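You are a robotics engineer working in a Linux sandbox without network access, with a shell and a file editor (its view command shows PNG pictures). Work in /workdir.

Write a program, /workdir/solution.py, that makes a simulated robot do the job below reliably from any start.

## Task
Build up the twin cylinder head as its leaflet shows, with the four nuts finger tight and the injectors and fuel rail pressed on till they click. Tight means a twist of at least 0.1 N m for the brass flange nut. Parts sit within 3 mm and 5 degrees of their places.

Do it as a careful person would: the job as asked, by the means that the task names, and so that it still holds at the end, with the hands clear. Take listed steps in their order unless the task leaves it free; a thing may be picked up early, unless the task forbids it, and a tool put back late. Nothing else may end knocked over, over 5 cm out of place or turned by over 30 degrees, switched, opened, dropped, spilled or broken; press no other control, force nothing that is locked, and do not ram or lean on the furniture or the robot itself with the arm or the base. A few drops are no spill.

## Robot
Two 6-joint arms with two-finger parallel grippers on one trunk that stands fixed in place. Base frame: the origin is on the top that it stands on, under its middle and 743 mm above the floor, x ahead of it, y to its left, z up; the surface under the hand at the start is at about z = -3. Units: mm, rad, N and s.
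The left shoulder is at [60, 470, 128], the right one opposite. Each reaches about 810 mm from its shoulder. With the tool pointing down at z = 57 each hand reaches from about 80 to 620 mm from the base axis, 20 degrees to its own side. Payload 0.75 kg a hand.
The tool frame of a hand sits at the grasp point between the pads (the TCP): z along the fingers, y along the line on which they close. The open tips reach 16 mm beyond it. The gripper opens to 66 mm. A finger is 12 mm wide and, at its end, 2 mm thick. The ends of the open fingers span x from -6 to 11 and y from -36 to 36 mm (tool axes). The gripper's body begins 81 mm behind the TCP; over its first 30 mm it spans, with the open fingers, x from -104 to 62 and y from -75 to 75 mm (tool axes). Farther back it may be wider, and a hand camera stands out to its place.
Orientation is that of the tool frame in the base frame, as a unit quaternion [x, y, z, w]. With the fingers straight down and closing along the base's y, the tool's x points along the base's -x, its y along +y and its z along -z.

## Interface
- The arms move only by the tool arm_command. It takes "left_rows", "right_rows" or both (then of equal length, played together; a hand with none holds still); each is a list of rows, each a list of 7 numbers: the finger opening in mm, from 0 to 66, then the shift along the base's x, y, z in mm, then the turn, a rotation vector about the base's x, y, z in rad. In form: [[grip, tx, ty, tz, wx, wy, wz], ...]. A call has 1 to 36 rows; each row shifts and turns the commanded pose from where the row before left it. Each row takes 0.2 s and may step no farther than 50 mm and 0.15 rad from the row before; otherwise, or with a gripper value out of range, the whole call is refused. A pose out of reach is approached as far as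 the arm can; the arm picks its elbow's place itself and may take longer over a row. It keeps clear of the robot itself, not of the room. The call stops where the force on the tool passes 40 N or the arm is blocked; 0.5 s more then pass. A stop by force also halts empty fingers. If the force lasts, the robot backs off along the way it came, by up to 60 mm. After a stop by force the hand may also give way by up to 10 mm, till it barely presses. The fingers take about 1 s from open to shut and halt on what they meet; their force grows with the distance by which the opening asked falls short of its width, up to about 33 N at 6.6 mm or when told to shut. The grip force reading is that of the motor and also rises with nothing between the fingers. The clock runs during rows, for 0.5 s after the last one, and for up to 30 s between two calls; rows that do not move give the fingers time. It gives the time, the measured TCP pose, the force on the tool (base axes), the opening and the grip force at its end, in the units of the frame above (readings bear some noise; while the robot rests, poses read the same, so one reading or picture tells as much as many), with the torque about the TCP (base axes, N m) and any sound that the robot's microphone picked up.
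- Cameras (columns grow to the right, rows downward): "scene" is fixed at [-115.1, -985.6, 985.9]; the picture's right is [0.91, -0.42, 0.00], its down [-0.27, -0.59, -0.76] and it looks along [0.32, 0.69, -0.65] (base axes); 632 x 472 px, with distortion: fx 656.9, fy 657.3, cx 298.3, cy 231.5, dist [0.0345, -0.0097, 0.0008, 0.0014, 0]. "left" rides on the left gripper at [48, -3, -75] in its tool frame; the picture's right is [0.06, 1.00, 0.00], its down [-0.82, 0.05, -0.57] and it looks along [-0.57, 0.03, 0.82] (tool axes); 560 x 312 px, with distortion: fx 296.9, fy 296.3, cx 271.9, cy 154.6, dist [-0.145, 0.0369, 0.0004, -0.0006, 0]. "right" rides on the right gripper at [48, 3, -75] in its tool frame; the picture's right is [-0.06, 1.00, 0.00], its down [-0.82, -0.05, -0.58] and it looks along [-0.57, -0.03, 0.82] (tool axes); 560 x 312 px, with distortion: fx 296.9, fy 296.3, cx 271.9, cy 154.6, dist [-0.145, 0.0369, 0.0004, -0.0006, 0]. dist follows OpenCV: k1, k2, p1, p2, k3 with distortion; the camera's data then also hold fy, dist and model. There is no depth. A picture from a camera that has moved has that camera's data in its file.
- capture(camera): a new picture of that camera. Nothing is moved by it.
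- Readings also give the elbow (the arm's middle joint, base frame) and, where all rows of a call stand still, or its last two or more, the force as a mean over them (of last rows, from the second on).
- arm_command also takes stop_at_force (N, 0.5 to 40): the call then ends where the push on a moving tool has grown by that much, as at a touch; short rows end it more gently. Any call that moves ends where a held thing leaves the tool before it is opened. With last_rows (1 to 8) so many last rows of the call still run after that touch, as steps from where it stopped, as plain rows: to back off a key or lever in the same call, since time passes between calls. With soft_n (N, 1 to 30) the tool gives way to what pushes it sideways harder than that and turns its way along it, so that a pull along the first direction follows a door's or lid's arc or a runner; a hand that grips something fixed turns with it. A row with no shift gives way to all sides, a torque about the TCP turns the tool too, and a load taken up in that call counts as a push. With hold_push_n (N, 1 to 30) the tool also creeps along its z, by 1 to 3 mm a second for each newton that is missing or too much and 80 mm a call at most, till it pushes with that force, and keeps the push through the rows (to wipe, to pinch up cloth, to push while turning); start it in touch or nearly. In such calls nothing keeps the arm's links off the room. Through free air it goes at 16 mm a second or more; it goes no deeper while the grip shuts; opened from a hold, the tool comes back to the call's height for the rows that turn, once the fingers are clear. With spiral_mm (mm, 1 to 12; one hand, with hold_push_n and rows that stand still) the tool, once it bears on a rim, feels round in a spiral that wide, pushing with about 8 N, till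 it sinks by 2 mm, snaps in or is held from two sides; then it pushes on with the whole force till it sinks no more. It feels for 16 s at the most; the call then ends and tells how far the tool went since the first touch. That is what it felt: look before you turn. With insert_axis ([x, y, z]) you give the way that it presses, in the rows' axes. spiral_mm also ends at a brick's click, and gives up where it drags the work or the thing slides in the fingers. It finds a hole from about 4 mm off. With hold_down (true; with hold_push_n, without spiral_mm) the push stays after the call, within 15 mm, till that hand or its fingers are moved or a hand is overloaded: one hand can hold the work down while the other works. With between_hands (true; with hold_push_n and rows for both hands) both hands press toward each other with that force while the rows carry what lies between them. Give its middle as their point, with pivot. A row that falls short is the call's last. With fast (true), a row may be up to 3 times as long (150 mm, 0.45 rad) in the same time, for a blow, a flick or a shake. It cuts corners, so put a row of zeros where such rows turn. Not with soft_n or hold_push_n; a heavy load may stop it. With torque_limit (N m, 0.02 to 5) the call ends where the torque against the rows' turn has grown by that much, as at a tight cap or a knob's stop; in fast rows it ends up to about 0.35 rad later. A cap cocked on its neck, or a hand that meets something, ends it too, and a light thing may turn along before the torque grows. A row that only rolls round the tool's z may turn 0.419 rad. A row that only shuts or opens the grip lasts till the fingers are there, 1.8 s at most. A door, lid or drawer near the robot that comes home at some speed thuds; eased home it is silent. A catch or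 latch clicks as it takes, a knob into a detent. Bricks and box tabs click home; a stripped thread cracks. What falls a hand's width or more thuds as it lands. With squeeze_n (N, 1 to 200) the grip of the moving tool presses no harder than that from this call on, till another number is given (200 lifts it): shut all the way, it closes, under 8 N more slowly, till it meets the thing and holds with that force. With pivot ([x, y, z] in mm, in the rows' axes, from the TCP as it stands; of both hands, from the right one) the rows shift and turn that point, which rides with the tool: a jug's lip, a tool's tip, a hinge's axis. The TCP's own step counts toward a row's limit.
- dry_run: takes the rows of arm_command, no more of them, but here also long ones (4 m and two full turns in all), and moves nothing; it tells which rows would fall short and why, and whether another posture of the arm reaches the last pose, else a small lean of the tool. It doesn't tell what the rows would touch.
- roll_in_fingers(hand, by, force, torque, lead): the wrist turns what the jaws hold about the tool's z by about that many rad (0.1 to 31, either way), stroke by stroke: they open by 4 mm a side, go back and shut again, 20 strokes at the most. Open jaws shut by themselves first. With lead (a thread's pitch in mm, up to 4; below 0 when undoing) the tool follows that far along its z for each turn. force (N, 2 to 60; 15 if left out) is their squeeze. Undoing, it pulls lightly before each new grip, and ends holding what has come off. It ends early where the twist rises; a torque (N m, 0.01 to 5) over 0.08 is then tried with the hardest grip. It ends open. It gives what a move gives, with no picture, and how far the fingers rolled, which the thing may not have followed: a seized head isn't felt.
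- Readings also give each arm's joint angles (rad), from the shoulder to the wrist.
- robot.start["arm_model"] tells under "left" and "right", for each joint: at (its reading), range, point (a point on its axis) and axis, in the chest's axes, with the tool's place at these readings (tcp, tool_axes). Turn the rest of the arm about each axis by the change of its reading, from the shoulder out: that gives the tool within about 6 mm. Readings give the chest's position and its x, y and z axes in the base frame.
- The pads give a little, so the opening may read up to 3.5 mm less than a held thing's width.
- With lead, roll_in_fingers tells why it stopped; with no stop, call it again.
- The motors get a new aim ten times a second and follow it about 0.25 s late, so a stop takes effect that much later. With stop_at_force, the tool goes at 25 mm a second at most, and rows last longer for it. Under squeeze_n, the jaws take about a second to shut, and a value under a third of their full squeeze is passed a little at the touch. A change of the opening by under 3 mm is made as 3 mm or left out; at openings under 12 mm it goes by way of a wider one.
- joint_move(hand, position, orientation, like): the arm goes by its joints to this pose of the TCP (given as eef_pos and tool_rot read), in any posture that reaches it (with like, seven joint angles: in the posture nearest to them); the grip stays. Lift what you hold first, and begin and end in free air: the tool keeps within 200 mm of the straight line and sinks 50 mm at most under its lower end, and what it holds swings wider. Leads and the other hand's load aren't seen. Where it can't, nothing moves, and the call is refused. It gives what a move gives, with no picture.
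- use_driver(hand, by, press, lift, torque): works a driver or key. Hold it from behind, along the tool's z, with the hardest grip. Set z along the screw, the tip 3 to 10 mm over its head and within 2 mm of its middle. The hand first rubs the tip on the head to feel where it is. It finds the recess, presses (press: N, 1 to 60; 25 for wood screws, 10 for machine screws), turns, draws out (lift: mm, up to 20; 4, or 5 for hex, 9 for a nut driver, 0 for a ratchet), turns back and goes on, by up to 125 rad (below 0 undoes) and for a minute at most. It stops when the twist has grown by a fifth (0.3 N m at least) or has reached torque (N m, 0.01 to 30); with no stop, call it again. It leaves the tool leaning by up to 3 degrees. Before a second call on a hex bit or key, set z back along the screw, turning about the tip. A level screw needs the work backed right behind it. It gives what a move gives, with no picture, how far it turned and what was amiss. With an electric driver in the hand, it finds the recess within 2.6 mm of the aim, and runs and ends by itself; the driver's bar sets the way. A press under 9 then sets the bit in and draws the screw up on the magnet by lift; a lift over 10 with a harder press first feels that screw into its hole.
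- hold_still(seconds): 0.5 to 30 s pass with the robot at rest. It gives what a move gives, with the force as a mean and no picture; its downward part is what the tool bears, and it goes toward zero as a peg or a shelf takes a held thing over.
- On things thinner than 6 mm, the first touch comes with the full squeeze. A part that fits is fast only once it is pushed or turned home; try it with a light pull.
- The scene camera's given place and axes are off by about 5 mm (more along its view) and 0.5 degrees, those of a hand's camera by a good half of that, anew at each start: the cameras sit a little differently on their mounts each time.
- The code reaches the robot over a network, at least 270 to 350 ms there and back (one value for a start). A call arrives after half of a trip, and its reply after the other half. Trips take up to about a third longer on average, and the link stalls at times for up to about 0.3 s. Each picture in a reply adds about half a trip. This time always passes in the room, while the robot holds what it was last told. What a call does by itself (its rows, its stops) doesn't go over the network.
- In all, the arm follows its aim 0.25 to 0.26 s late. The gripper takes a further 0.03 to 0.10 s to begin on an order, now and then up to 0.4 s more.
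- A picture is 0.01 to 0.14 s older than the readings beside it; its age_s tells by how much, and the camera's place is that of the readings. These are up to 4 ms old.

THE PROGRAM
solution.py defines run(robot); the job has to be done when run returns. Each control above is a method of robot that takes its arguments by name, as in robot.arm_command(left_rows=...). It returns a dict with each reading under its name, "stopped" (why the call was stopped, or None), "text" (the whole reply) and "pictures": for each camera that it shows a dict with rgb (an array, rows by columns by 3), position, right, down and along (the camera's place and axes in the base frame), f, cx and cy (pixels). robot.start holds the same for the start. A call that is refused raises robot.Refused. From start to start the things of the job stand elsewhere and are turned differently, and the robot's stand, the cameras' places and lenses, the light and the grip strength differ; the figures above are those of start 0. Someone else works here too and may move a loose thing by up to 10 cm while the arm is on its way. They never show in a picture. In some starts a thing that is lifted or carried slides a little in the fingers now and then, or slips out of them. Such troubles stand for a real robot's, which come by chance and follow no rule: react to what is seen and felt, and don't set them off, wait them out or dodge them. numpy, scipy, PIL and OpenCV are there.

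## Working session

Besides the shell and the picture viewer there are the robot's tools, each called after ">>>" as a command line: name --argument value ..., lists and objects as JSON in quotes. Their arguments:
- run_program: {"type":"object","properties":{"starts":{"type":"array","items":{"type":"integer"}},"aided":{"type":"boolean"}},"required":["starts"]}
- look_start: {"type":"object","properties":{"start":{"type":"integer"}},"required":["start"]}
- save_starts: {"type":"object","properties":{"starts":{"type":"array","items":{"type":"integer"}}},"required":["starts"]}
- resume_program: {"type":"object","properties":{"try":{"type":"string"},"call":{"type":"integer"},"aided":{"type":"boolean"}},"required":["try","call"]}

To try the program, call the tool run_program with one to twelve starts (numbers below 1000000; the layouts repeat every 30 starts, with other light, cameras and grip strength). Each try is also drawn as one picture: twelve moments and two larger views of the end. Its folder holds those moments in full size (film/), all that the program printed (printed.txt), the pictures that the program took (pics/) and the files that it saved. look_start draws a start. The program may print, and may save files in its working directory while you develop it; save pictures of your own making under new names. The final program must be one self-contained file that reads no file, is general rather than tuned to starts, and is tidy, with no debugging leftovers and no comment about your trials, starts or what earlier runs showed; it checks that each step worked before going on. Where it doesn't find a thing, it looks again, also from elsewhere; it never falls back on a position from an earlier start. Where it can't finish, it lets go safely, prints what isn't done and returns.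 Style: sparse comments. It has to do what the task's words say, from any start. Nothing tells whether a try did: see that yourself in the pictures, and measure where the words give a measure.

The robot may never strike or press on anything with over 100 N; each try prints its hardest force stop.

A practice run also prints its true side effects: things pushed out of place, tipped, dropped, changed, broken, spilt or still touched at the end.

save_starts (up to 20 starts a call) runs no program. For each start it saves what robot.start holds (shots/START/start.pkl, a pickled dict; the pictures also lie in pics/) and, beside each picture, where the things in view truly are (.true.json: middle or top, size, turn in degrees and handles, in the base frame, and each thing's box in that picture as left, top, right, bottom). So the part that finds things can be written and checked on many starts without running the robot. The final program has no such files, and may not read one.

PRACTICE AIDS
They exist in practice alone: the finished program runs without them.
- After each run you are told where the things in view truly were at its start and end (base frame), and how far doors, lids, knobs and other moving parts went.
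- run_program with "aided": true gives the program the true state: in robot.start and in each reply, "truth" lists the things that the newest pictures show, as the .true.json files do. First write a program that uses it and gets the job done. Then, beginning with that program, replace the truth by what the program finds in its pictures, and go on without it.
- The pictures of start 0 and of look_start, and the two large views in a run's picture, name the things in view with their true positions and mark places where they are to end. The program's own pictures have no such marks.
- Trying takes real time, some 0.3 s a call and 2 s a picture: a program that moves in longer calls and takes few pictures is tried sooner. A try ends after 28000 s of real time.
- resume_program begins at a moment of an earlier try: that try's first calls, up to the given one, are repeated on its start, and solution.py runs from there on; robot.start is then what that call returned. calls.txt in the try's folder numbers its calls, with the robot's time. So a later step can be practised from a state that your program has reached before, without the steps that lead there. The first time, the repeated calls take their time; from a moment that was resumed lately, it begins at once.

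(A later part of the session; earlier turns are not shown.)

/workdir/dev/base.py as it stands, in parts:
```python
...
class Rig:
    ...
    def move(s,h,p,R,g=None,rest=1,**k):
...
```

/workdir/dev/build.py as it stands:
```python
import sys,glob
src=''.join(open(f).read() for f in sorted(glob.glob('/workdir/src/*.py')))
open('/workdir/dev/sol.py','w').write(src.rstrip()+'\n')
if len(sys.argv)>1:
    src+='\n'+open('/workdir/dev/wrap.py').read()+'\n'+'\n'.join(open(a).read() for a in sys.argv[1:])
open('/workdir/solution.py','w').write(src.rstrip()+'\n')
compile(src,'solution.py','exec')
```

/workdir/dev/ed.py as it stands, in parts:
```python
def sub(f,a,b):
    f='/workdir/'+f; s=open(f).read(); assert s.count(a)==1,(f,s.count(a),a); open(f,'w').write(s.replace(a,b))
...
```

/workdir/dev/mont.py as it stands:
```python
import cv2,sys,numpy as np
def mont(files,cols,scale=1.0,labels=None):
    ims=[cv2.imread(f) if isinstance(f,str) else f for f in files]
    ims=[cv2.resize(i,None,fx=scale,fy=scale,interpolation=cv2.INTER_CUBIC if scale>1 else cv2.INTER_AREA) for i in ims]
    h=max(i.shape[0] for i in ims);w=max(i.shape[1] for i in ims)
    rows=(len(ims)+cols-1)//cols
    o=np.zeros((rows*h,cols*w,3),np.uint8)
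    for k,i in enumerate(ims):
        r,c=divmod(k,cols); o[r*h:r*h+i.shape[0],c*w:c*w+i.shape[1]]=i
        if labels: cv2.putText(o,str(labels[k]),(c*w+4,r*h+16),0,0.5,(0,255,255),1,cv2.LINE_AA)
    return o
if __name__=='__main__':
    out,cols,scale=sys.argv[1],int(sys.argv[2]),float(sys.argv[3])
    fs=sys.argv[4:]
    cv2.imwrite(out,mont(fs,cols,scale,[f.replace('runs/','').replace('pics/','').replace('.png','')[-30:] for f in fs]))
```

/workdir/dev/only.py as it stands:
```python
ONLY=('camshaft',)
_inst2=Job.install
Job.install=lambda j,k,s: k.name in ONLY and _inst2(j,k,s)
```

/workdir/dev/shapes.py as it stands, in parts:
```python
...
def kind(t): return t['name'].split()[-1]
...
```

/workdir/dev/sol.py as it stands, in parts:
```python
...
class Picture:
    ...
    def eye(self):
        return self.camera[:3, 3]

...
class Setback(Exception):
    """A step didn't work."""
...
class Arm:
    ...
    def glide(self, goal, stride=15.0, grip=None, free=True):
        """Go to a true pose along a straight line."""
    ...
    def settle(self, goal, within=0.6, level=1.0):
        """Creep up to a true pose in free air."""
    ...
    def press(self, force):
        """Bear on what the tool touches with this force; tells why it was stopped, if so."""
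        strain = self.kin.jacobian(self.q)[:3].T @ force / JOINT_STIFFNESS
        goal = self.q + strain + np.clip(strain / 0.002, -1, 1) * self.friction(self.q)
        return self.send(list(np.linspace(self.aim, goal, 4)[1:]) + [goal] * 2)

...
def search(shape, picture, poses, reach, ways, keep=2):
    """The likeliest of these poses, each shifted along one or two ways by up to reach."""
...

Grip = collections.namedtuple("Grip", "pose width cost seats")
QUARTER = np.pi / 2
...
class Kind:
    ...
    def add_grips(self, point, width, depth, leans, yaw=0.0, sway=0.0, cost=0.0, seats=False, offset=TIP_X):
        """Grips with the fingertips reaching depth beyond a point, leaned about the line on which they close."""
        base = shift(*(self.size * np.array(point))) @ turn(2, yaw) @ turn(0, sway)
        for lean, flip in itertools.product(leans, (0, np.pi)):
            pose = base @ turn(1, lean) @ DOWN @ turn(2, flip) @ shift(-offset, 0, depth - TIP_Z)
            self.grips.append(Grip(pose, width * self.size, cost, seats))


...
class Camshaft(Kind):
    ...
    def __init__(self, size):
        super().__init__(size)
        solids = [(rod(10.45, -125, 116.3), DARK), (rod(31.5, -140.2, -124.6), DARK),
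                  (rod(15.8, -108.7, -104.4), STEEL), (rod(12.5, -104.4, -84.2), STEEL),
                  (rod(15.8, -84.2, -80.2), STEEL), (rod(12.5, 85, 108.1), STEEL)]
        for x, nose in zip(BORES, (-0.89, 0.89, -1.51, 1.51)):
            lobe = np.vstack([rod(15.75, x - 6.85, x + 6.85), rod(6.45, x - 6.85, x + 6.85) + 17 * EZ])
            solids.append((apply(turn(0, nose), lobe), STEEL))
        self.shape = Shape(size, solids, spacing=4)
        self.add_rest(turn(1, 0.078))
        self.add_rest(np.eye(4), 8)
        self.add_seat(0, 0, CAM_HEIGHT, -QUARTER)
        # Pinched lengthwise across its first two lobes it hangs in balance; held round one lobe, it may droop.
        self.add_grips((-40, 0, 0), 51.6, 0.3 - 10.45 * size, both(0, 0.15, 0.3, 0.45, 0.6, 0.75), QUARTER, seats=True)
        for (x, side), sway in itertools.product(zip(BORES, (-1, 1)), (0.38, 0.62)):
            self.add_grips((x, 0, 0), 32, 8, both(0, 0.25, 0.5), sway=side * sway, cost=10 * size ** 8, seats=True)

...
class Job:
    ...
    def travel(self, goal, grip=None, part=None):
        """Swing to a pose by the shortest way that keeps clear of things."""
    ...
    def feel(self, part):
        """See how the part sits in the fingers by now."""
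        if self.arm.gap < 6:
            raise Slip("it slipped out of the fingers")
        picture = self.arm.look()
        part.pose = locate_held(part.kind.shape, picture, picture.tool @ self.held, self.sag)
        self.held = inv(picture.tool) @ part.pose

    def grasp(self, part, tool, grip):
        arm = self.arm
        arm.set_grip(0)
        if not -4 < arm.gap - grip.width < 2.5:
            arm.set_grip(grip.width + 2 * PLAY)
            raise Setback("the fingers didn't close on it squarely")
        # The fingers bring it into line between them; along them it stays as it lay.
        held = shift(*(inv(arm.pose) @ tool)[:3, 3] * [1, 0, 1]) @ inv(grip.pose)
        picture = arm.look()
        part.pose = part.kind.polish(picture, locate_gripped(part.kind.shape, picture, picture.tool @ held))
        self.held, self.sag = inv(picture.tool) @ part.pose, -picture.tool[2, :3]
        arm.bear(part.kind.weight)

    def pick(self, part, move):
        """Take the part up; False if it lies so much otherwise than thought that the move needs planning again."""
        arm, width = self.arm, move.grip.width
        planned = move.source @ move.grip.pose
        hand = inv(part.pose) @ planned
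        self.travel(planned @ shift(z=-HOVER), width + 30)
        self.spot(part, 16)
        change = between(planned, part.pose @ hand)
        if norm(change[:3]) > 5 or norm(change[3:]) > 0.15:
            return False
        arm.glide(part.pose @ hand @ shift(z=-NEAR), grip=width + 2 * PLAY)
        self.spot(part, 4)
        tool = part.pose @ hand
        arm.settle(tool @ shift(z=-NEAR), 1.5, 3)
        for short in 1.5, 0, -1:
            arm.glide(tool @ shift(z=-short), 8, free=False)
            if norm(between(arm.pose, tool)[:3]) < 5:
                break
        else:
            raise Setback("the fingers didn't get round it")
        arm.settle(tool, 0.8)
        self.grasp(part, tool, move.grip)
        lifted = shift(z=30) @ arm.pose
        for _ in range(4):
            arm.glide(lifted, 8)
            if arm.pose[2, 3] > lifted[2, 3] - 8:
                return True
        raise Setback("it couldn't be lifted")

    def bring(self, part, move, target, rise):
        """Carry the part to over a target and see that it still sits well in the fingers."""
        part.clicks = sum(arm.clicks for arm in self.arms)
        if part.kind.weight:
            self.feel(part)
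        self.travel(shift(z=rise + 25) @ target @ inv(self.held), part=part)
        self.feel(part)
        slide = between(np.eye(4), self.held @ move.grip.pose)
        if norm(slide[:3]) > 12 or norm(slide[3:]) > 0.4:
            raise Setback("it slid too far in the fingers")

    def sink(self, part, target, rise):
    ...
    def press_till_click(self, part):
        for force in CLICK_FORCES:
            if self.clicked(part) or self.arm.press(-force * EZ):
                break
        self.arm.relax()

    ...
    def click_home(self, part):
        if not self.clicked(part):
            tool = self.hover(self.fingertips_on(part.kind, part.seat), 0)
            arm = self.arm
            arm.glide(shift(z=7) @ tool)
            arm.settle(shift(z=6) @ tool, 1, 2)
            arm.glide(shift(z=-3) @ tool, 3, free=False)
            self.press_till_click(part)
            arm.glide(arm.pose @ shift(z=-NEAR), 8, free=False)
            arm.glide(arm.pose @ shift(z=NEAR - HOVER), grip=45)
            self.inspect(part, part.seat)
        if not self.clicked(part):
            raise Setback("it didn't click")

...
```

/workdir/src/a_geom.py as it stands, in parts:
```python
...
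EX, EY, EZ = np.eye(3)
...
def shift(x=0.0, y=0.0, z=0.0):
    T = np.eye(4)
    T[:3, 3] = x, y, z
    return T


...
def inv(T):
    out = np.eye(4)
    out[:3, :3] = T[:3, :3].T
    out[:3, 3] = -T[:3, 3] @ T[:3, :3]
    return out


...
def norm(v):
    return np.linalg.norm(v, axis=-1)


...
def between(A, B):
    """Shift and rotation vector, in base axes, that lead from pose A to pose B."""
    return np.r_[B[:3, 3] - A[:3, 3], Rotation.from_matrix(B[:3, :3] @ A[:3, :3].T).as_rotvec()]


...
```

```bash
cd /workdir && python3 dev/jl.py 029_start65 left 84 98 camshaft 2>&1 | cut -c1-200; cat dev/jl.py | head -30
```

```text
84 t177.4 n5 g66/65.9 d[7 -5 -32] p[459 156 64] q[764 346 1768 -464 590 -2243] lag[-2 -18 -6 2 3 -2] F[1 0 1]  tr[491 173 21] 13 83
86 t179.2 n1 g66/65.9 d[3 -5 4] p[460 154 63] q[766 356 1751 -454 606 -2255] lag[-1 -18 8 -3 -3 4] F[-4 4 -1]  tr[491 173 21] 13 83
87 t181.0 n5 g66/65.9 d[11 -3 -17] p[469 150 47] q[756 408 1728 -459 571 -2260] lag[3 -21 7 5 4 -9] F[-6 4 3]  tr[491 173 21] 13 83
88 t182.0 n1 g66/65.9 d[1 0 -1] p[471 149 48] q[754 412 1721 -456 569 -2269] lag[1 -18 6 2 3 -3] F[-6 4 3]  tr[491 173 21] 13 83
89 t183.2 n1 g66/65.9 d[-4 5 -8] p[471 150 47] q[754 412 1723 -461 569 -2260] lag[1 -18 -7 2 3 -2] F[-1 1 16]  tr[491 173 21] 13 83
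90 t184.2 n1 g66/65.9 d[-1 1 -3] p[471 150 48] q[752 408 1728 -464 562 -2251] lag[-1 -19 -7 1 2 -1] F[0 1 18]  tr[491 173 21] 13 83
91 t185.3 n1 g66/65.9 d[2 -2 1] p[471 151 48] q[752 408 1728 -464 567 -2244] lag[-2 -19 7 1 -3 6] F[-3 5 14]  tr[491 173 21] 13 83
92 t186.3 n1 g66/65.9 d[0 0 -3] p[471 152 48] q[752 410 1724 -464 574 -2248] lag[-2 -18 7 1 4 2] F[-7 8 17]  tr[491 173 21] 13 83
93 t188.1 n1 g0/55.5 d[0 0 0] p[471 152 47] q[752 412 1723 -464 576 -2248] lag[-2 -16 6 1 6 2] F[-6 6 19]  tr[491 173 21] 13 83
95 t190.8 n6 g0/55.5 d[3 -2 66] p[467 154 60] q[756 387 1700 -417 653 -2300] lag[2 28 8 -1 -3 2] F[0 0 -13]  tr[485 177 31] 7 84
96 t192.6 n5 g0/55.5 d[4 -1 16] p[471 151 76] q[756 365 1686 -419 658 -2300] lag[3 26 7 0 2 3] F[1 -3 -11]  tr[489 174 47] 9 83
# joint log: jl.py RUN hand from to [truth name]
import sys; sys.path.insert(0,'/workdir/dev')
from rp import *
run,h,a,b=sys.argv[1:5]; L=load(run); CK=pickle.load(open(glob.glob('/workdir/runs/'+run)[0]+'/ckpt.pkl','rb'))
kin=Kinematics(h,next(e for e in L if e)[2]['chest position'],np.eye(4))
I=lambda v:' '.join(str(int(round(x))) for x in v)
for i in range(int(a),min(int(b),len(L))):
    r=L[i][2]
    if h+'_rows' not in L[i][1]: continue
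    q=np.delete(r[h+'_joint angles'],2); rows=np.array(L[i][1][h+'_rows']); T=kin.read_pose(q)
    tr=sorted([t for t in r.get('truth') or [] if len(sys.argv)>5 and sys.argv[5] in t['name']],key=lambda t:norm(t['centre']-T[:3,3]))[:1]
    print(i,f"t{r['t']:.1f} n{len(rows)} g{rows[0,0]:.0f}/{r[h+'_finger_gap']} d[{I(rows[:,1:4].sum(0))}] p[{I(T[:3,3])}] q[{I(1e3*q)}] lag[{I(1e3*(q-CK[i]['arms'][h=='right']['aim'])) if i in CK else ''}] F[{I(r[h+'_force'])}]",(r['stopped'] or '')[8:17],*[f"tr[{I(t['centre'])}] {t['tilt']} {t['yaw']:.0f}" for t in tr])
```

```bash
cd /workdir && python3 dev/rp.py 2 560 029_start65 85 94 97 119 >/dev/null 2>&1; cat dev/rp.py | head -40; cat dev/troll.py
```

```text
# replay helpers for full runs: pics(run) -> {call: Picture with .info}
import sys,glob,pickle; sys.path.insert(0,'/workdir/dev')
from sol import *
from mont import mont
np.set_printoptions(precision=2,suppress=True,linewidth=200)
class K: pass
_kinds={}
def kind_of(name,size):
    key=(name,round(size,3))
    if key not in _kinds: _kinds[key]=globals()[name](size)
    return _kinds[key]
def load(run): return pickle.load(open(glob.glob('/workdir/runs/'+run)[0]+'/log.pkl','rb'))
def pic(L,i):
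    name,args,r,info=L[i]; d=dict(r['pictures'][args['camera']]); d['rgb']=cv2.imdecode(d['rgb'],1)[...,::-1]
    p=Picture(d); p.kin=K(); p.kin.mat=info['mat']; p.camera,p.tool,p.gap=info['camera'],info['tool'],info['gap']; p.mask_fingers(); p.info=info; p.truth=r.get('truth')
    if 'kind' in info: p.kind=kind_of(info['kind'],info['size']); p.pose=info['pose']
    return p
def draw(p,shape,poses,size=400,pad=25):
    uv=p.project(apply(poses[-1],shape.corners)); lo=np.clip(uv.min(0)-pad,0,[550,300]).astype(int); hi=np.clip(uv.max(0)+pad,lo+8,[560,312]).astype(int)
    sc=size/max(hi-lo); im=cv2.resize(np.ascontiguousarray(p.rgb[lo[1]:hi[1],lo[0]:hi[0],::-1]),None,fx=sc,fy=sc,interpolation=cv2.INTER_CUBIC); im=(255*(im/255)**.7).astype(np.uint8)
    for T,col in zip(poses[::-1],[(255,255,0),(255,0,255)]):
        for u in (p.project(apply(T,shape.seen_edges(p,T)[0]))-lo+.5)*sc-.5: cv2.circle(im,tuple(np.clip(u,-999,9999).round().astype(int).tolist()),1 if size>250 else 0,col,-1)
    return im
if __name__=='__main__':
    cols,size=int(sys.argv[1]),int(sys.argv[2]); ims,names=[],[]
    for a in sys.argv[3:]:
        if '_' in a: L=load(a); continue
        p=pic(L,int(a)); names.append(a+' '+p.info['tag'])
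        ims.append(draw(p,p.kind.shape,[p.pose],size) if 'kind' in p.info else cv2.resize((255*(p.rgb[...,::-1]/255)**.7).astype(np.uint8),None,fx=size/560,fy=size/560,interpolation=cv2.INTER_AREA))
    cv2.imwrite('/workdir/v/a.jpg',mont(ims,cols,1,names))
import sys; sys.path.insert(0,'/workdir/dev')
from rp import *
S=pickle.load(open('/workdir/cache/cams.pkl','rb'))
def roll_of(T): return np.degrees(np.arctan2(T[2,1],T[2,2]))
E=[]
for run,i,e in S:
    if run=='020_start1' and e[3]['tag']=='feel': continue
    p=pic({i:e},i); t=next(t for t in p.truth if 'camsh' in t['name']); pitch=np.degrees(np.arcsin(p.pose[2,0]))
    r=roll_of(p.kind.polish(p,p.pose)); tr=np.sqrt(max(t['tilt']**2-pitch**2,0)); E.append(abs(r)-tr)
    if abs(E[-1])>2.2: print(run,i,e[3]['tag'],f'{tr:.0f} {r:.1f}',end=' | ')
print(len(E),np.mean(E),np.std(E))
```

View /workdir/v/a.jpg

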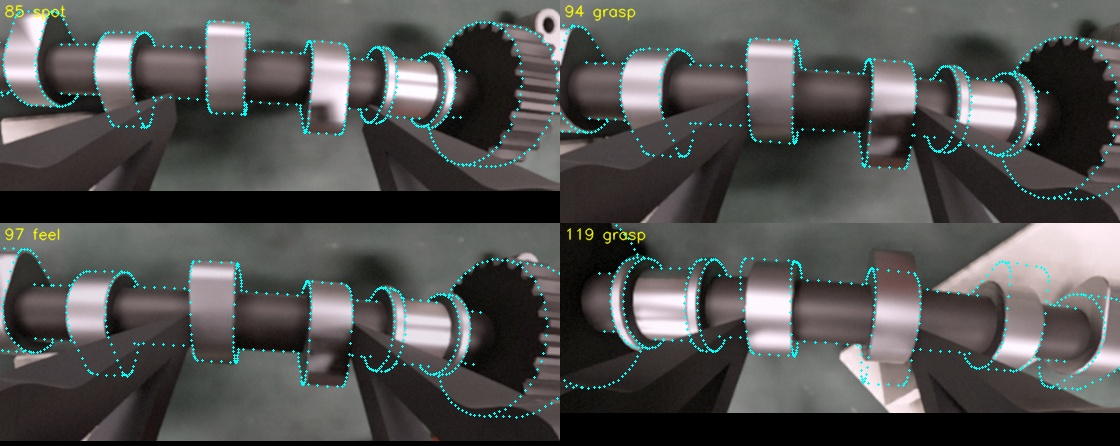

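```bash
cd /workdir && cat > /tmp/sl.py <<'E'
import glob,re,numpy as np
for f in sorted(glob.glob('/workdir/runs/0[12]*/dev.txt')):
    if int(f.split('/')[-2][:3])<19: continue
    g=None; n=0; out=[]; kind=''
    for l in open(f):
        if '== install' in l: kind=l.split('install ')[1].split()[0][:3]
        m=re.search(r' (grasp|feel) .*gap \S+ \[(.*?)\]\[(.*?)\]',l)
        if m:
            v=np.array((m[2]+' '+m[3]).split(),float)
            if m[1]=='grasp': n+=1
            elif g is not None and np.abs(v-g)[:3].max()>1.5: out.append(f'{kind}:{np.linalg.norm((v-g)[:3]):.0f}mm/{np.linalg.norm((v-g)[3:]):.0f}d')
            g=v
        if 'left the tool' in l: out.append(kind+':DROP')
    if n: print(f.split('/')[-2],n,' '.join(out))
E
python3 /tmp/sl.py
```

```text
025_start43 2 
025_start52 1 
025_start59 2 cam:2mm/5d
026_start33 1 cam:4mm/5d
026_start35 2 cam:6mm/4d
026_start52 3 cam:3mm/1d
026_start53 2 cam:3mm/0d
027_start52 3 :9mm/2d
028_start31 2 
028_start34 1 
028_start37 2 cam:2mm/9d
028_start65 4 
028_start73 4 
028_start82 2 
029_start52 3 cam:DROP
029_start61 3 
029_start65 3 cam:3mm/2d cam:DROP
029_start67 2 
```

```bash
cd /workdir && ls runs/021_start12 | head; grep -h "feel\|grasp" runs/021_start12/dev.txt | head -5 | cut -c1-150; grep -c "left the tool" runs/019*/dev.txt runs/020*/dev.txt runs/021*/dev.txt; sed -n '/install camshaft/,$p' runs/029_start52/dev.txt | cut -c1-170 | head -24
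```

```text
calls.txt
ckpt.pkl
dev.txt
film
film.png
log.pkl
pics
printed.txt
solution.py
[105 t=229 r=158]  feel 0.20 alt 0.16 gap -1.3 [-0.8 0.0 0.1][0.0 -0.1 -0.0] at [132.7 -17.6 -79.2] truth-mine [-1.8 -9.5 -0.8] tilt 0 yaw 12.0
[109 t=244 r=172]  feel 0.61 alt 0.68 gap -1.3 [-1.1 0.0 0.2][-0.0 0.1 -0.0] at [-0.2 -60.0 25.3] truth-mine [-2.2 -5.9 -0.7] tilt 0 yaw -151.0
[116 t=253 r=180]  feel 0.63 alt 0.63 gap -1.3 [-2.4 -0.1 2.3][0.1 -1.1 0.0] at [0.1 -57.7 -9.5] truth-mine [-2.5 -6.9 1.9] tilt 0 yaw -151.0
[130 t=277 r=195]  feel 0.43 alt 0.47 gap -1.0 [0.2 0.2 0.3][0.3 -0.2 0.0] at [-211.6 135.5 -79.8] truth-mine [2.4 0.2 -0.2] tilt 0 yaw -149.0
[134 t=291 r=208]  feel 0.64 alt 0.64 gap -1.0 [-1.0 0.2 1.5][0.5 1.6 -0.0] at [0.6 -21.4 23.5] truth-mine [-1.6 -5.8 1.1] tilt 0 yaw 79.0
runs/019_start12/dev.txt:0
runs/019_start2/dev.txt:1
runs/019_start29/dev.txt:0
runs/019_start5/dev.txt:0
runs/020_start1/dev.txt:1
runs/020_start12/dev.txt:0
runs/020_start17/dev.txt:0
runs/020_start2/dev.txt:1
runs/020_start29/dev.txt:0
runs/020_start5/dev.txt:0
runs/021_start12/dev.txt:0
runs/021_start17/dev.txt:2
[82 t=151 r=141] == install camshaft [0.0 -0.0 28.7]
[82 t=151 r=141] plan left cost 16 grip 8 from [424.8 189.6 19.8] SEAT
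[85 t=182 r=157]  spot 0.52 [-1.3 -0.4 2.3] z 0.1 truth-mine [3.5 -5.3 -0.0] tilt 10 yaw 121.0
[85 t=182 r=157] plan left cost 10 grip 6 from [423.5 189.3 22.0] SEAT
[87 t=184 r=159]  spot 0.57 [-0.0 -0.0 -0.2] z -0.4 truth-mine [3.6 -5.2 0.1] tilt 10 yaw 121.0
[89 t=187 r=161]  spot 0.52 [0.0 0.0 -0.1] z -0.6 truth-mine [3.5 -5.3 0.2] tilt 10 yaw 121.0
[97 t=197 r=169]  grasp 0.53 gap 0.3 [1.6 0.3 0.5][0.1 -1.1 0.1] at [41.2 229.1 -56.7] truth-mine [4.4 -5.1 -0.1] tilt 9 yaw 121.0
[98 t=200 r=171]   ! {'stopped': 'stopped in row 6 (left hand): the held thing left the tool'}
[98 t=200 r=171] SETBACK in pick : it slipped out of the fingers
[103 t=208 r=176] plan left cost 10 grip 6 from [423.5 189.3 22.0] SEAT
[105 t=209 r=178]  spot 0.57 [3.6 2.6 -0.3] z 0.2 truth-mine [3.9 -4.9 0.3] tilt 6 yaw 121.0
[105 t=209 r=178] plan left cost 12 grip 9 from [427.1 191.9 21.7] SEAT
[107 t=216 r=182]  spot 0.52 [0.9 0.2 -0.3] z -0.3 truth-mine [3.1 -5.1 0.6] tilt 6 yaw 121.0
[109 t=219 r=184]  spot 0.55 [0.1 0.3 0.1] z -0.3 truth-mine [3.0 -5.3 0.5] tilt 6 yaw 121.0
[118 t=230 r=193]  grasp 0.52 gap 0.3 [0.9 0.0 0.5][-0.0 -2.0 0.4] at [45.3 232.2 -57.4] truth-mine [2.1 -6.1 0.5] tilt 8 yaw 121.0
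[120 t=233 r=197]  feel 0.52 gap 0.3 [0.9 0.0 0.5][-0.0 -2.0 0.4] at [45.2 233.1 -29.9] truth-mine [3.1 -6.1 1.2] tilt 8 yaw 121.0
[123 t=246 r=212]  feel 0.51 gap 0.3 [0.9 0.0 0.5][-0.0 -2.0 0.4] at [-0.9 -0.6 68.6] truth-mine [2.8 8.8 0.2] tilt 1 yaw -91.0
[130 t=256 r=220]   ! {'stopped': 'stopped in row 3 (left hand): the arm was blocked'}
[133 t=259 r=225]  feel 0.46 gap 0.3 [0.9 0.0 0.5][-0.0 -2.0 0.4] at [-0.0 -0.6 29.9] truth-mine [1.9 8.8 -0.1] tilt 2 yaw -92.0
[133 t=259 r=225]  sink True [0.1 -1.0 29.5] 
[138 t=266 r=230]  misfit 0.47 [-0.4 -0.5 -0.8] [-0.3 -5.6 -0.0] truth-mine [2.3 8.7 0.1] tilt 4 yaw -91.0
[138 t=266 r=230] SETBACK in inspect : it doesn't sit right
[142 t=273 r=234] plan left cost 25 grip 1 from [366.7 -23.7 108.9] SEAT
[144 t=276 r=237]  spot 0.47 [0.1 -0.1 -0.8] z 77.9 truth-mine [2.2 8.8 0.8] tilt 4 yaw -91.0
```

```bash
cd /workdir && cat dev/ed.py && cat > /tmp/e.py <<'E'
import sys; sys.path.insert(0,'/workdir/dev')
from ed import *
sub('e_parts','"pose width cost seats")','"pose width cost seats shallow")')
sub('e_parts','self.grips.append(Grip(pose, width * self.size, cost, seats))','self.grips.append(Grip(pose, width * self.size, cost, seats, depth < 0))')
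sub('e_parts','''        # Pinched lengthwise across its first two lobes it hangs in balance; held round one lobe, it may droop.
        self.add_grips((-40, 0, 0), 51.6, 0.3 - 10.45 * size,''','''        # Pinched across two lobes, with the fingertips on the shaft, it hangs in balance; by one lobe, it may droop.
        self.add_grips((-40, 0, 0), 51.6, -10.45 * size,''')
sub('h_job','''        held = shift(*(inv(arm.pose) @ tool)[:3, 3] * [1, 0, 1]) @ inv(grip.pose)
''','''        held = shift(*(inv(arm.pose) @ tool)[:3, 3] * [1, 0, not grip.shallow]) @ inv(grip.pose)
''')
sub('h_job','''        for short in 1.5, 0, -1:
            arm.glide(tool @ shift(z=-short), 8, free=False)
            if norm(between(arm.pose, tool)[:3]) < 5:
                break
        else:
            raise Setback("the fingers didn't get round it")
        arm.settle(tool, 0.8)
''','''        ready = tool @ shift(z=-3 * move.grip.shallow)
        for short in 1.5, 0, -1:
            arm.glide(ready @ shift(z=-short), 8, free=False)
            if norm(between(arm.pose, ready)[:3]) < 5:
                break
        else:
            raise Setback("the fingers didn't get round it")
        arm.settle(ready, 0.8, 1 + move.grip.shallow)
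        if move.grip.shallow:
            arm.glide(tool @ shift(z=2), 2, free=False)
''')
sub('h_job','''        if part.kind.weight:
            self.feel(part)
        self.travel(shift(z=rise + 25) @ target @ inv(self.held), part=part)
        self.feel(part)
        slide = between(np.eye(4), self.held @ move.grip.pose)
        if norm(slide[:3]) > 12 or norm(slide[3:]) > 0.4:
            raise Setback("it slid too far in the fingers")
''','''        if part.kind.weight:
            self.check_hold(part, move.grip, 2.5 if move.grip.shallow else 12)
        self.travel(shift(z=rise + 25) @ target @ inv(self.held), part=part)
        self.check_hold(part, move.grip, 12)
''')
sub('h_job','''    def grasp(self, part, tool, grip):''','''    def check_hold(self, part, grip, overlap):
        self.feel(part)
        slide = between(np.eye(4), self.held @ grip.pose)
        if slide[2] > overlap or norm(slide[:3]) > 12 or norm(slide[3:]) > 0.4:
            raise Setback("it slid too far in the fingers")

    def grasp(self, part, tool, grip):''')
sub('h_job','''                self.press_till_click(part)
            self.let_go''','''                self.press_till_click(part)
            for force in (4, 7, 7) if isinstance(part.kind, Camshaft) else ():
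                self.arm.press(-(force + part.kind.weight) * EZ)  # let go on a bearing's flank, it would roll
            self.let_go''')
E
python3 /tmp/e.py && python3 dev/build.py dev/full.py dev/only.py
```

```text
def sub(f,a,b):
    f='/workdir/'+f; s=open(f).read(); assert s.count(a)==1,(f,s.count(a),a); open(f,'w').write(s.replace(a,b))
def span(f,a,b,new):
    f='/workdir/'+f; s=open(f).read(); assert s.count(a)==1,(f,s.count(a),a); i=s.index(a); j=s.index(b,i+1) if b else len(s); open(f,'w').write(s[:i]+new+s[j:])Traceback (most recent call last):
  File "/tmp/e.py", line 3, in <module>
    sub('e_parts','"pose width cost seats")','"pose width cost seats shallow")')
    ~~~^^^^^^^^^^^^^^^^^^^^^^^^^^^^^^^^^^^^^^^^^^^^^^^^^^^^^^^^^^^^^^^^^^^^^^^^^
  File "/workdir/dev/ed.py", line 2, in sub
    f='/workdir/'+f; s=open(f).read(); assert s.count(a)==1,(f,s.count(a),a); open(f,'w').write(s.replace(a,b))
                       ~~~~^^^
FileNotFoundError: [Errno 2] No such file or directory: '/workdir/e_parts'
```

```bash
cd /workdir && sed -i "s/sub('e_parts'/sub('src\/e_parts.py'/; s/sub('h_job'/sub('src\/h_job.py'/; s/for force in (4, 7, 7) if isinstance(part.kind, Camshaft) else ():/for _ in range(3 * isinstance(part.kind, Camshaft)):/; s/self.arm.press(-(force + part.kind.weight) \* EZ)/self.arm.press(-8 * EZ)/" /tmp/e.py && python3 /tmp/e.py && python3 dev/build.py dev/full.py && ls -la solution.py
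```

```text
-rw-r--r-- 1 agent agent 105707 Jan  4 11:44 solution.py
```

>>> run_program --starts '[125,121]' --aided true

```text
start 125: the program ran to its end; ended at 962 s after 523 calls; force stops 0; side effects: none; picture: runs/030_start125/film.png
truly, at the start (base frame, mm): shimmed tappet middle [340.0, 358.0, 11.0], turned -15.0 degrees; shimmed tappet middle [597.0, 391.0, 11.0], turned 122.0 degrees; shimmed tappet middle [141.0, 110.0, 11.0], turned 55.0 degrees; shimmed tappet middle [657.0, 244.0, 11.0], turned 87.0 degrees; camshaft middle [491.0, 173.0, 21.0], turned 83.0 degrees; cam bearing cap middle [495.0, -21.0, 7.0], turned -62.0 degrees; cam bearing cap middle [383.0, -175.0, 7.0], turned 88.0 degrees; brass flange nut middle [112.0, -18.0, 4.0], turned -117.0 degrees; brass flange nut middle [430.0, -298.0, 4.0], turned 105.0 degrees; brass flange nut middle [520.0, -237.0, 4.0], turned -49.0 degrees; port injector middle [475.0, -127.0, 7.0], turned 69.0 degrees; port injector middle [318.0, -143.0, 7.0], turned -4.0 degrees; fuel rail middle [106.0, -201.0, 8.0], turned 75.0 degrees; cylinder head leaflet middle [656.0, -22.0, 127.0], turned -90.0 degrees; long lead boot middle [274.0, 518.0, 7.0], turned -1.0 degrees; long lead boot middle [316.0, 525.0, 7.0], turned -1.0 degrees
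truly, at the end (base frame, mm): shimmed tappet middle [335.0, -25.0, 80.0], turned 177.0 degrees; shimmed tappet middle [335.0, 16.0, 80.0], turned -66.0 degrees; shimmed tappet middle [336.0, 60.0, 80.0], turned -163.0 degrees; shimmed tappet middle [335.0, 103.0, 91.0], turned 36.0 degrees; camshaft middle [491.0, 173.0, 21.0], turned 83.0 degrees; cam bearing cap middle [495.0, -21.0, 7.0], turned -62.0 degrees; cam bearing cap middle [383.0, -175.0, 7.0], turned 88.0 degrees; brass flange nut middle [112.0, -18.0, 4.0], turned -117.0 degrees; brass flange nut middle [241.0, -301.0, 4.0], turned -112.0 degrees; brass flange nut middle [430.0, -298.0, 4.0], turned 105.0 degrees; brass flange nut middle [520.0, -237.0, 4.0], turned -49.0 degrees; port injector middle [475.0, -127.0, 7.0], turned 69.0 degrees; port injector middle [318.0, -143.0, 7.0], turned -4.0 degrees; fuel rail middle [106.0, -201.0, 8.0], turned 75.0 degrees; long lead boot middle [316.0, 525.0, 7.0], turned -1.0 degrees; long lead boot middle [274.0, 518.0, 7.0], turned -1.0 degrees
Stopped (tappet: it wasn't where it should be). Not fitted: 1 x tappet, 1 x camshaft, 2 x cap, 4 x nut, 2 x injector, 1 x fuel rail.

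start 121: the program ran to its end; ended at 1543 s after 834 calls; force stops 0; side effects: none; picture: runs/030_start121/film.png
truly, at the start (base frame, mm): shimmed tappet middle [527.0, 321.0, 3.0], turned -158.0 degrees; shimmed tappet middle [200.0, 104.0, 3.0], turned -23.0 degrees; shimmed tappet middle [414.0, 484.0, 3.0], turned -172.0 degrees; shimmed tappet middle [473.0, 175.0, 3.0], turned -23.0 degrees; camshaft middle [396.0, 269.0, 28.0], turned 173.0 degrees; cam bearing cap middle [455.0, 112.0, 0.0], turned -152.0 degrees; cam bearing cap middle [262.0, -254.0, 0.0], turned -16.0 degrees; brass flange nut middle [313.0, -209.0, -3.0], turned 27.0 degrees; brass flange nut middle [359.0, -230.0, -3.0], turned -28.0 degrees; brass flange nut middle [246.0, -184.0, -3.0], turned -65.0 degrees; brass flange nut middle [109.0, 42.0, -3.0], turned 35.0 degrees; port injector middle [359.0, -167.0, 0.0], turned -104.0 degrees; port injector middle [484.0, -10.0, 0.0], turned 106.0 degrees; fuel rail middle [265.0, -348.0, 1.0], turned -12.0 degrees; cylinder head leaflet middle [647.0, 12.0, 133.0], turned -97.0 degrees
truly, at the end (base frame, mm): shimmed tappet middle [323.0, -4.0, 64.0], turned 59.0 degrees; shimmed tappet middle [332.0, 70.0, 64.0], turned -31.0 degrees; shimmed tappet middle [336.0, 105.0, 64.0], turned 56.0 degrees; shimmed tappet middle [327.0, 31.0, 64.0], turned -16.0 degrees; camshaft middle [331.0, 68.0, 91.0], turned -97.0 degrees; cam bearing cap middle [340.0, 138.0, 101.0], turned 83.0 degrees; cam bearing cap middle [319.0, -37.0, 101.0], turned -97.0 degrees; brass flange nut middle [340.0, -39.0, 116.0], turned 101.0 degrees; brass flange nut middle [297.0, -34.0, 116.0], turned -125.0 degrees; brass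 flange nut middle [361.0, 135.0, 116.0], turned 56.0 degrees; brass flange nut middle [319.0, 140.0, 116.0], turned -177.0 degrees; port injector middle [260.0, 96.0, 49.0], turned -95.0 degrees; port injector middle [251.0, 22.0, 49.0], turned -95.0 degrees; fuel rail middle [260.0, 59.0, 83.0], turned 83.0 degrees; long lead boot middle [323.0, 534.0, 1.0], turned -7.0 degrees; long lead boot middle [365.0, 537.0, 1.0], turned -7.0 degrees
The cylinder head is built up.
```

```bash
cd /workdir; cat dev/lg.sh; awk '/install tappet/{n++} n>=4' runs/030_start125/dev.txt | grep -v "^ *$" | sed 's/ r=[0-9]*//; s/truth-mine/tm/' | cut -c1-150 | head -70
```

```text
#!/bin/bash
# lg.sh RUN 'from regex' ['to regex'] : part of dev.txt
awk -v a="$2" -v b="${3:-NEVER}" '$0~a{on=1} on&&$0~b{exit} on' /workdir/runs/$1/dev.txt | sed -E 's/^\[([0-9]+) t=([0-9]+) r=[0-9]+\]/\1/; s/truth-mine/tm/; s/-?\b0\.0\b/0/g' | cut -c1-170
[152 t=301] == install tappet [0.0 58.9 -16.0]
[152 t=301] plan left cost 3 grip 4 from [653.8 248.3 11.9] SEAT
[154 t=306]  spot 0.80 [-0.5 0.1 -0.9] z -0.9 tm [3.7 -4.4 -0.0] tilt 0 yaw 87.0
[156 t=309]  spot 0.87 [0.0 0.0 -0.7] z -1.6 tm [3.7 -4.4 0.7] tilt 0 yaw 87.0
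[162 t=316]  grasp 0.84 gap -0.9 [0.6 0.1 -1.5][0.2 -0.0 0.0] at [298.9 196.1 -81.6] tm [3.4 -4.6 0.3] tilt 0 yaw 87.0
[163 t=319]   ! {'stopped': 'stopped in row 6 (left hand): the held thing left the tool'}
[163 t=319] SETBACK in pick : it slipped out of the fingers
[167 t=325] plan left cost 3 grip 4 from [653.8 248.3 11.9] SEAT
[169 t=327]  spot 0.79 [-1.7 -1.6 -0.9] z -0.9 tm [3.8 -3.7 -0.0] tilt 0 yaw 94.0
[171 t=330]  spot 0.89 [-0.1 -0.1 -0.8] z -1.6 tm [4.0 -3.6 0.7] tilt 0 yaw 94.0
[179 t=338]  grasp 0.72 gap -1.2 [0.9 0.2 -0.4][0.1 -0.0 0.0] at [296.7 194.0 -82.4] tm [3.7 -4.3 1.2] tilt 0 yaw 94.0
[183 t=356]  feel 0.50 gap -1.2 [1.9 0.1 0.4][0.1 -5.2 0.0] at [0.3 58.2 24.3] tm [2.1 -1.1 -1.3] tilt 2 yaw -154.0
[189 t=366]  sink False [-1.2 56.5 -4.6] [0.9, -3.5, 2.1]
[191 t=368]  feel 0.46 gap -1.2 [1.9 0.1 0.4][0.1 -5.2 0.0] at [-0.5 58.7 4.4] tm [1.5 -0.8 -1.2] tilt 7 yaw -154.0
[198 t=381]  sink False [-1.8 55.8 -7.7] [-3.5, -3.2, 15.7]
[200 t=383]  feel 0.32 gap -1.2 [1.9 0.1 0.4][0.1 -5.2 0.0] at [-0.5 59.2 3.0] tm [2.4 -1.3 -0.8] tilt 10 yaw -155.0
[205 t=392]  sink False [0.6 58.6 -3.0] [-3.0, -4.7, 15.4]
[207 t=393]  feel 0.33 gap -1.2 [1.9 0.1 0.4][0.1 -5.2 0.0] at [0.1 59.2 4.5] tm [2.8 -0.3 -0.3] tilt 10 yaw -155.0
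[215 t=406]  sink False [0.3 58.3 -3.0] [-1.9, -4.8, 15.6]
[217 t=407]  feel 0.35 gap -1.2 [1.9 0.1 0.4][0.1 -5.2 0.0] at [0.2 60.1 4.8] tm [2.7 -1.3 -0.7] tilt 10 yaw -154.0
[223 t=415]  feel 0.30 gap -1.2 [1.9 0.1 0.4][0.1 -5.2 0.0] at [-1.5 56.2 -7.6] tm [1.7 -1.2 -0.5] tilt 11 yaw -155.0
[223 t=415]  sink True [-1.0 56.5 -7.8] 
[227 t=421]  misfit 0.65 [-1.6 -0.2 6.9] [10.6 -1.1 -0.3] tm [1.5 -3.8 1.6] tilt 10 yaw -155.0
[227 t=421] SETBACK in inspect : it doesn't sit right
[231 t=428] plan left cost 0 grip 0 from [333.5 103.8 87.4] SEAT
[233 t=430]  spot 0.48 [-0.4 -0.9 0.4] z 73.0 tm [1.9 -2.9 1.2] tilt 10 yaw -155.0
[235 t=433]  spot 0.38 [-0.6 -0.9 0.5] z 73.6 tm [2.5 -2.0 0.7] tilt 10 yaw -155.0
[242 t=441]  grasp 0.26 gap 0.2 [-0.5 -0.3 -1.2][-0.6 -0.0 0.0] at [-1.5 59.3 -8.6] tm [1.9 -2.0 0.8] tilt 10 yaw -155.0
[246 t=455]  feel 0.34 gap -0.1 [-0.5 -0.3 -1.2][-0.6 -0.0 0.0] at [-0.7 58.8 25.2] tm [0.6 -3.8 0.7] tilt 5 yaw 42.0
[251 t=463]  feel 0.51 gap -0.9 [-1.8 -0.2 -1.6][-0.6 4.6 0.0] at [0.6 60.7 -9.1] tm [1.3 -3.9 1.2] tilt 8 yaw 38.0
[251 t=463]  sink True [0.6 60.8 -9.2] 
[255 t=468]  misfit 0.51 [-0.3 1.1 13.3] [9.7 4.7 -0.3] tm [2.2 -2.1 -5.9] tilt 8 yaw 38.0
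[255 t=468] SETBACK in inspect : it doesn't sit right
[259 t=475] plan left cost 0 grip 0 from [334.8 105.1 93.9] SEAT
[261 t=477]  spot 0.34 [0.3 -1.3 -0.1] z 79.0 tm [1.9 -0.8 -5.8] tilt 8 yaw 38.0
[263 t=480]  spot 0.33 [-0.5 -1.6 0.3] z 79.3 tm [2.4 0.7 -6.1] tilt 8 yaw 38.0
[267 t=485]  grasp 0.24 gap -0.9 [1.3 -0.4 -0.7][-0.4 -0.0 0.0] at [-1.4 57.4 -3.0] tm [2.3 1.9 -6.1] tilt 7 yaw 39.0
[270 t=490]  feel 0.20 gap -0.9 [1.3 -0.4 -0.7][-0.4 -0.0 0.0] at [-0.2 58.6 23.9] tm [2.1 1.3 -7.0] tilt 15 yaw 53.0
[274 t=498]  sink False [-1.0 57.6 -0.8] [-1.8, -0.9, 12.4]
[276 t=500]  feel 0.25 gap -0.9 [1.3 -0.4 -0.7][-0.4 -0.0 0.0] at [-0.5 58.8 4.4] tm [1.6 1.1 -6.2] tilt 15 yaw 53.0
[282 t=510]  sink False [-0.2 58.0 -1.9] [-3.0, 0.9, 16.2]
[284 t=512]  feel 0.24 gap -0.9 [1.3 -0.4 -0.7][-0.4 -0.0 0.0] at [0.5 58.4 5.8] tm [1.4 1.6 -5.7] tilt 16 yaw 53.0
[291 t=523]  sink False [-0.2 58.0 -1.3] [-3.9, 0.8, 11.7]
[293 t=524]  feel 0.28 gap -0.9 [1.3 -0.4 -0.7][-0.4 -0.0 0.0] at [0.0 58.0 -0.8] tm [0.8 1.2 -5.7] tilt 15 yaw 53.0
[302 t=538]  sink False [0.6 58.8 -1.4] [-3.0, -0.8, 17.2]
[304 t=540]  feel 0.30 gap -0.9 [1.3 -0.4 -0.7][-0.4 -0.0 0.0] at [-0.3 60.0 3.0] tm [1.3 0.9 -5.7] tilt 19 yaw 53.0
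[313 t=553]  sink False [0.2 59.2 -2.1] [-0.6, 1.2, 17.1]
[315 t=555]  feel 0.26 gap -1.2 [1.3 -0.4 -0.7][-0.4 -0.0 0.0] at [-1.5 59.5 4.8] tm [1.5 0.5 -5.6] tilt 19 yaw 53.0
[320 t=563]  sink False [-0.3 57.1 -0.2] [-2.7, 2.9, 17.3]
[322 t=565]  feel 0.25 gap -1.2 [1.3 -0.4 -0.7][-0.4 -0.0 0.0] at [0.4 57.4 5.0] tm [0.5 0.7 -5.8] tilt 19 yaw 53.0
[322 t=565] SETBACK in lower : it wouldn't go into its place
[330 t=580] plan left cost 1 grip 1 from [334.8 105.1 93.9] SEAT
[332 t=586]  spot 0.43 [-3.0 0.6 0.0] z 79.1 tm [4.3 -4.7 -13.9] tilt 0 yaw 46.0
[334 t=588]  spot 0.37 [-1.4 0.7 -0.5] z 78.6 tm [5.7 -5.4 -13.4] tilt 0 yaw 46.0
[340 t=595]  grasp 0.27 gap -0.9 [-0.8 -0.2 0.1][-0.2 -0.0 -0.0] at [-3.4 63.5 -3.8] tm [3.6 -5.6 -12.2] tilt 2 yaw 46.0
[343 t=602]  feel 0.29 gap -1.2 [-0.8 -0.2 0.1][-0.2 -0.0 -0.0] at [0.6 58.6 23.9] tm [1.3 -8.7 -11.9] tilt 11 yaw 12.0
[351 t=614]  sink False [0.7 55.8 -0.6] [-4.5, 14.4, 22.3]
[353 t=616]  feel 0.40 gap -1.2 [1.4 -0.1 3.3][-0.2 -4.4 -0.0] at [-1.8 52.4 -0.4] tm [1.9 -8.4 3.9] tilt 47 yaw 8.0
[361 t=628]  sink False [1.0 59.5 -4.3] [-0.9, 1.6, 15.7]
[363 t=630]  feel 0.45 gap -1.2 [1.4 -0.1 3.3][-0.2 -4.4 -0.0] at [0.1 59.4 5.5] tm [1.9 -8.5 3.6] tilt 42 yaw 9.0
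[368 t=640]  sink False [0.0 59.3 -5.5] [-1.4, 1.0, 16.4]
[370 t=642]  feel 0.42 gap -1.2 [1.4 -0.1 3.3][-0.2 -4.4 -0.0] at [0.9 59.1 3.0] tm [0.9 -9.0 4.2] tilt 42 yaw 9.0
[379 t=656]  sink False [-0.0 60.1 -5.7] [-2.9, 4.4, 15.4]
[381 t=658]  feel 0.43 gap -1.2 [1.4 -0.1 3.3][-0.2 -4.4 -0.0] at [-0.2 59.4 6.0] tm [1.1 -8.5 4.1] tilt 43 yaw 9.0
[386 t=667]  sink False [0.4 59.5 -5.1] [-1.3, 4.5, 9.2]
[388 t=668]  feel 0.40 gap -1.2 [1.4 -0.1 3.3][-0.2 -4.4 -0.0] at [-2.8 58.3 4.0] tm [1.9 -9.3 4.2] tilt 44 yaw 9.0
[393 t=678]  sink False [0.5 58.8 -4.9] [-1.1, 1.9, 16.9]
[395 t=679]  feel 0.41 gap -1.2 [1.4 -0.1 3.3][-0.2 -4.4 -0.0] at [-1.8 57.4 3.1] tm [1.8 -9.3 4.1] tilt 45 yaw 8.0
[395 t=679] SETBACK in lower : it wouldn't go into its place
[403 t=697] plan left cost 1 grip 2 from [334.8 105.1 93.9] SEAT
```

```bash
cd /workdir && grep -h "SETBACK\|install\|plan\|misfit\| ! " runs/030_start121/dev.txt | grep -v torque | sed 's/ r=[0-9]*//; s/truth-mine/tm/' | cut -c1-140
```

```text
[80 t=146] == install tappet [0.0 -58.9 -16.0]
[80 t=146] plan left cost 0 grip 0 from [530.5 316.9 2.5] SEAT
[105 t=212]  misfit 0.86 [0.0 0.3 -0.7] [-0.8 0.1 -0.0] tm [-0.8 2.1 1.9] tilt 0 yaw 59.0
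[105 t=212] == install tappet [0.0 -21.0 -16.0]
[105 t=212] plan left cost 0 grip 0 from [475.7 171.8 2.4] SEAT
[125 t=244]  misfit 0.77 [0.5 0.3 -0.6] [-0.6 -0.2 0.0] tm [-1.8 2.0 1.9] tilt 0 yaw -16.0
[125 t=244] == install tappet [0.0 21.0 -16.0]
[125 t=244] plan left cost 0 grip 0 from [202.5 102.6 2.4] SEAT
[152 t=281]  misfit 0.79 [0.1 0.2 -0.1] [-0.7 0.2 -0.1] tm [-1.4 2.1 1.3] tilt 0 yaw -31.0
[152 t=281] == install tappet [0.0 58.9 -16.0]
[152 t=281] plan left cost 1 grip 0 from [418.6 480.4 2.5] SEAT
[199 t=362]  misfit 0.91 [-0.1 0.7 -0.7] [-0.2 0.2 0.1] tm [-1.7 1.5 2.0] tilt 0 yaw 56.0
[199 t=362] == install camshaft [0.0 0.0 28.7]
[199 t=362] plan left cost 0 grip 10 from [391.3 266.9 27.6] SEAT
[228 t=416]  misfit 0.51 [0.2 -0.4 -1.3] [-0.2 -2.6 0.0] tm [-1.3 9.1 -0.3] tilt 2 yaw -97.0
[228 t=416] == install cap [0.0 94.0 28.7]
[228 t=416] plan left cost 1 grip 20 from [456.8 108.8 -0.7] SEAT
[230 t=420] SETBACK in spot : it wasn't where it should be
[240 t=441] plan left cost 1 grip 20 from [490.6 168.1 -0.7] SEAT
[262 t=481]  misfit 0.66 [-0.0 -0.1 -1.6] [0.2 0.4 -0.6] tm [-1.8 2.9 1.2] tilt 0 yaw 83.0
[262 t=481] == install cap [0.0 -94.0 28.7]
[262 t=481] plan right cost 0 grip 20 from [262.0 -255.8 -0.7] SEAT
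[287 t=520]  misfit 0.70 [0.1 -0.2 -0.6] [0.2 0.1 1.1] tm [-0.7 2.1 0.2] tilt 0 yaw -97.0
[287 t=520] == install nut [-23.1 94.0 47.4]
[287 t=520] plan left cost 5 grip 0 from [111.4 41.0 -3.5] SEAT
[290 t=532] plan left cost 5 grip 0 from [111.0 41.2 -3.7] SEAT
[374 t=684] == install nut [23.1 94.0 47.4]
[374 t=684] plan right cost 7 grip 0 from [246.2 -184.6 -3.4] stage [150.0 -50.0 -9.4]
[392 t=718] plan left cost 0 grip 0 from [150.0 -50.0 -3.5] SEAT
[483 t=872] == install nut [-23.1 -94.0 47.4]
[483 t=872] plan right cost 0 grip 0 from [359.1 -231.4 -3.5] SEAT
[486 t=882] plan right cost 0 grip 0 from [313.6 -210.7 -3.5] SEAT
[488 t=889] plan right cost 0 grip 0 from [357.9 -232.0 -3.5] SEAT
[571 t=1042] == install nut [23.1 -94.0 47.4]
[571 t=1042] plan right cost 0 grip 0 from [313.7 -211.0 -3.7] SEAT
[590 t=1079]   ! {'stopped': 'stopped in row 3 (right hand): the held thing left the tool'}
[590 t=1079] SETBACK in twist : it slipped out of the fingers
[660 t=1199] == install injector [-75.0 40.0 -51.7]
[660 t=1199] plan right cost 13 grip 133 from [358.5 -168.7 0.4] stage [266.0 94.1 19.4]
[684 t=1247] plan left cost 1 grip 2 from [265.4 98.0 50.3] SEAT
[687 t=1259] plan left cost 1 grip 2 from [265.7 98.0 50.0] SEAT
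[707 t=1295]   ! {'heard': 'snap'}
[712 t=1301]  misfit 0.55 [-0.3 -0.1 -0.1] [0.1 0.0 -0.2] tm [-1.8 1.5 0.7] tilt 0 yaw -95.0
[712 t=1301] == install injector [-75.0 -40.0 -51.7]
[712 t=1301] plan right cost 23 grip 143 from [484.4 -13.0 0.5] stage [331.1 -250.2 0.5]
[731 t=1340] plan right cost 12 grip 132 from [350.0 -275.0 0.5] stage [256.5 20.0 19.4]
[755 t=1387] plan left cost 1 grip 2 from [258.0 23.6 50.3] SEAT
[758 t=1400] plan left cost 1 grip 2 from [258.2 23.3 50.0] SEAT
[779 t=1435]   ! {'heard': 'snap'}
[784 t=1442]  misfit 0.66 [-0.0 0.0 1.1] [-0.4 0.2 -0.4] tm [-1.6 1.5 -0.6] tilt 0 yaw -95.0
[784 t=1442] == install fuel rail [-75.0 0.0 22.5]
[784 t=1442] plan right cost 15 grip 66 from [264.6 -348.4 0.7] stage [155.4 -100.0 0.0]
[802 t=1477] plan left cost 7 grip 71 from [150.0 -100.0 0.7] SEAT
[825 t=1520]  misfit 0.66 [0.3 0.3 2.7] [0.1 -0.1 -0.6] tm [-2.6 1.7 0.0] tilt 0 yaw 83.0
[829 t=1534]   ! {'heard': 'snap'}
[833 t=1538]  misfit 0.83 [0.0 0.2 0.9] [0.2 0.1 -0.4] tm [-1.3 1.8 0.7] tilt 0 yaw 83.0
```

```bash
cd /workdir && python3 dev/rp.py 4 340 030_start125 179 183 200 227 235 242 246 251 255 263 267 270
```

```text
(no output)
```

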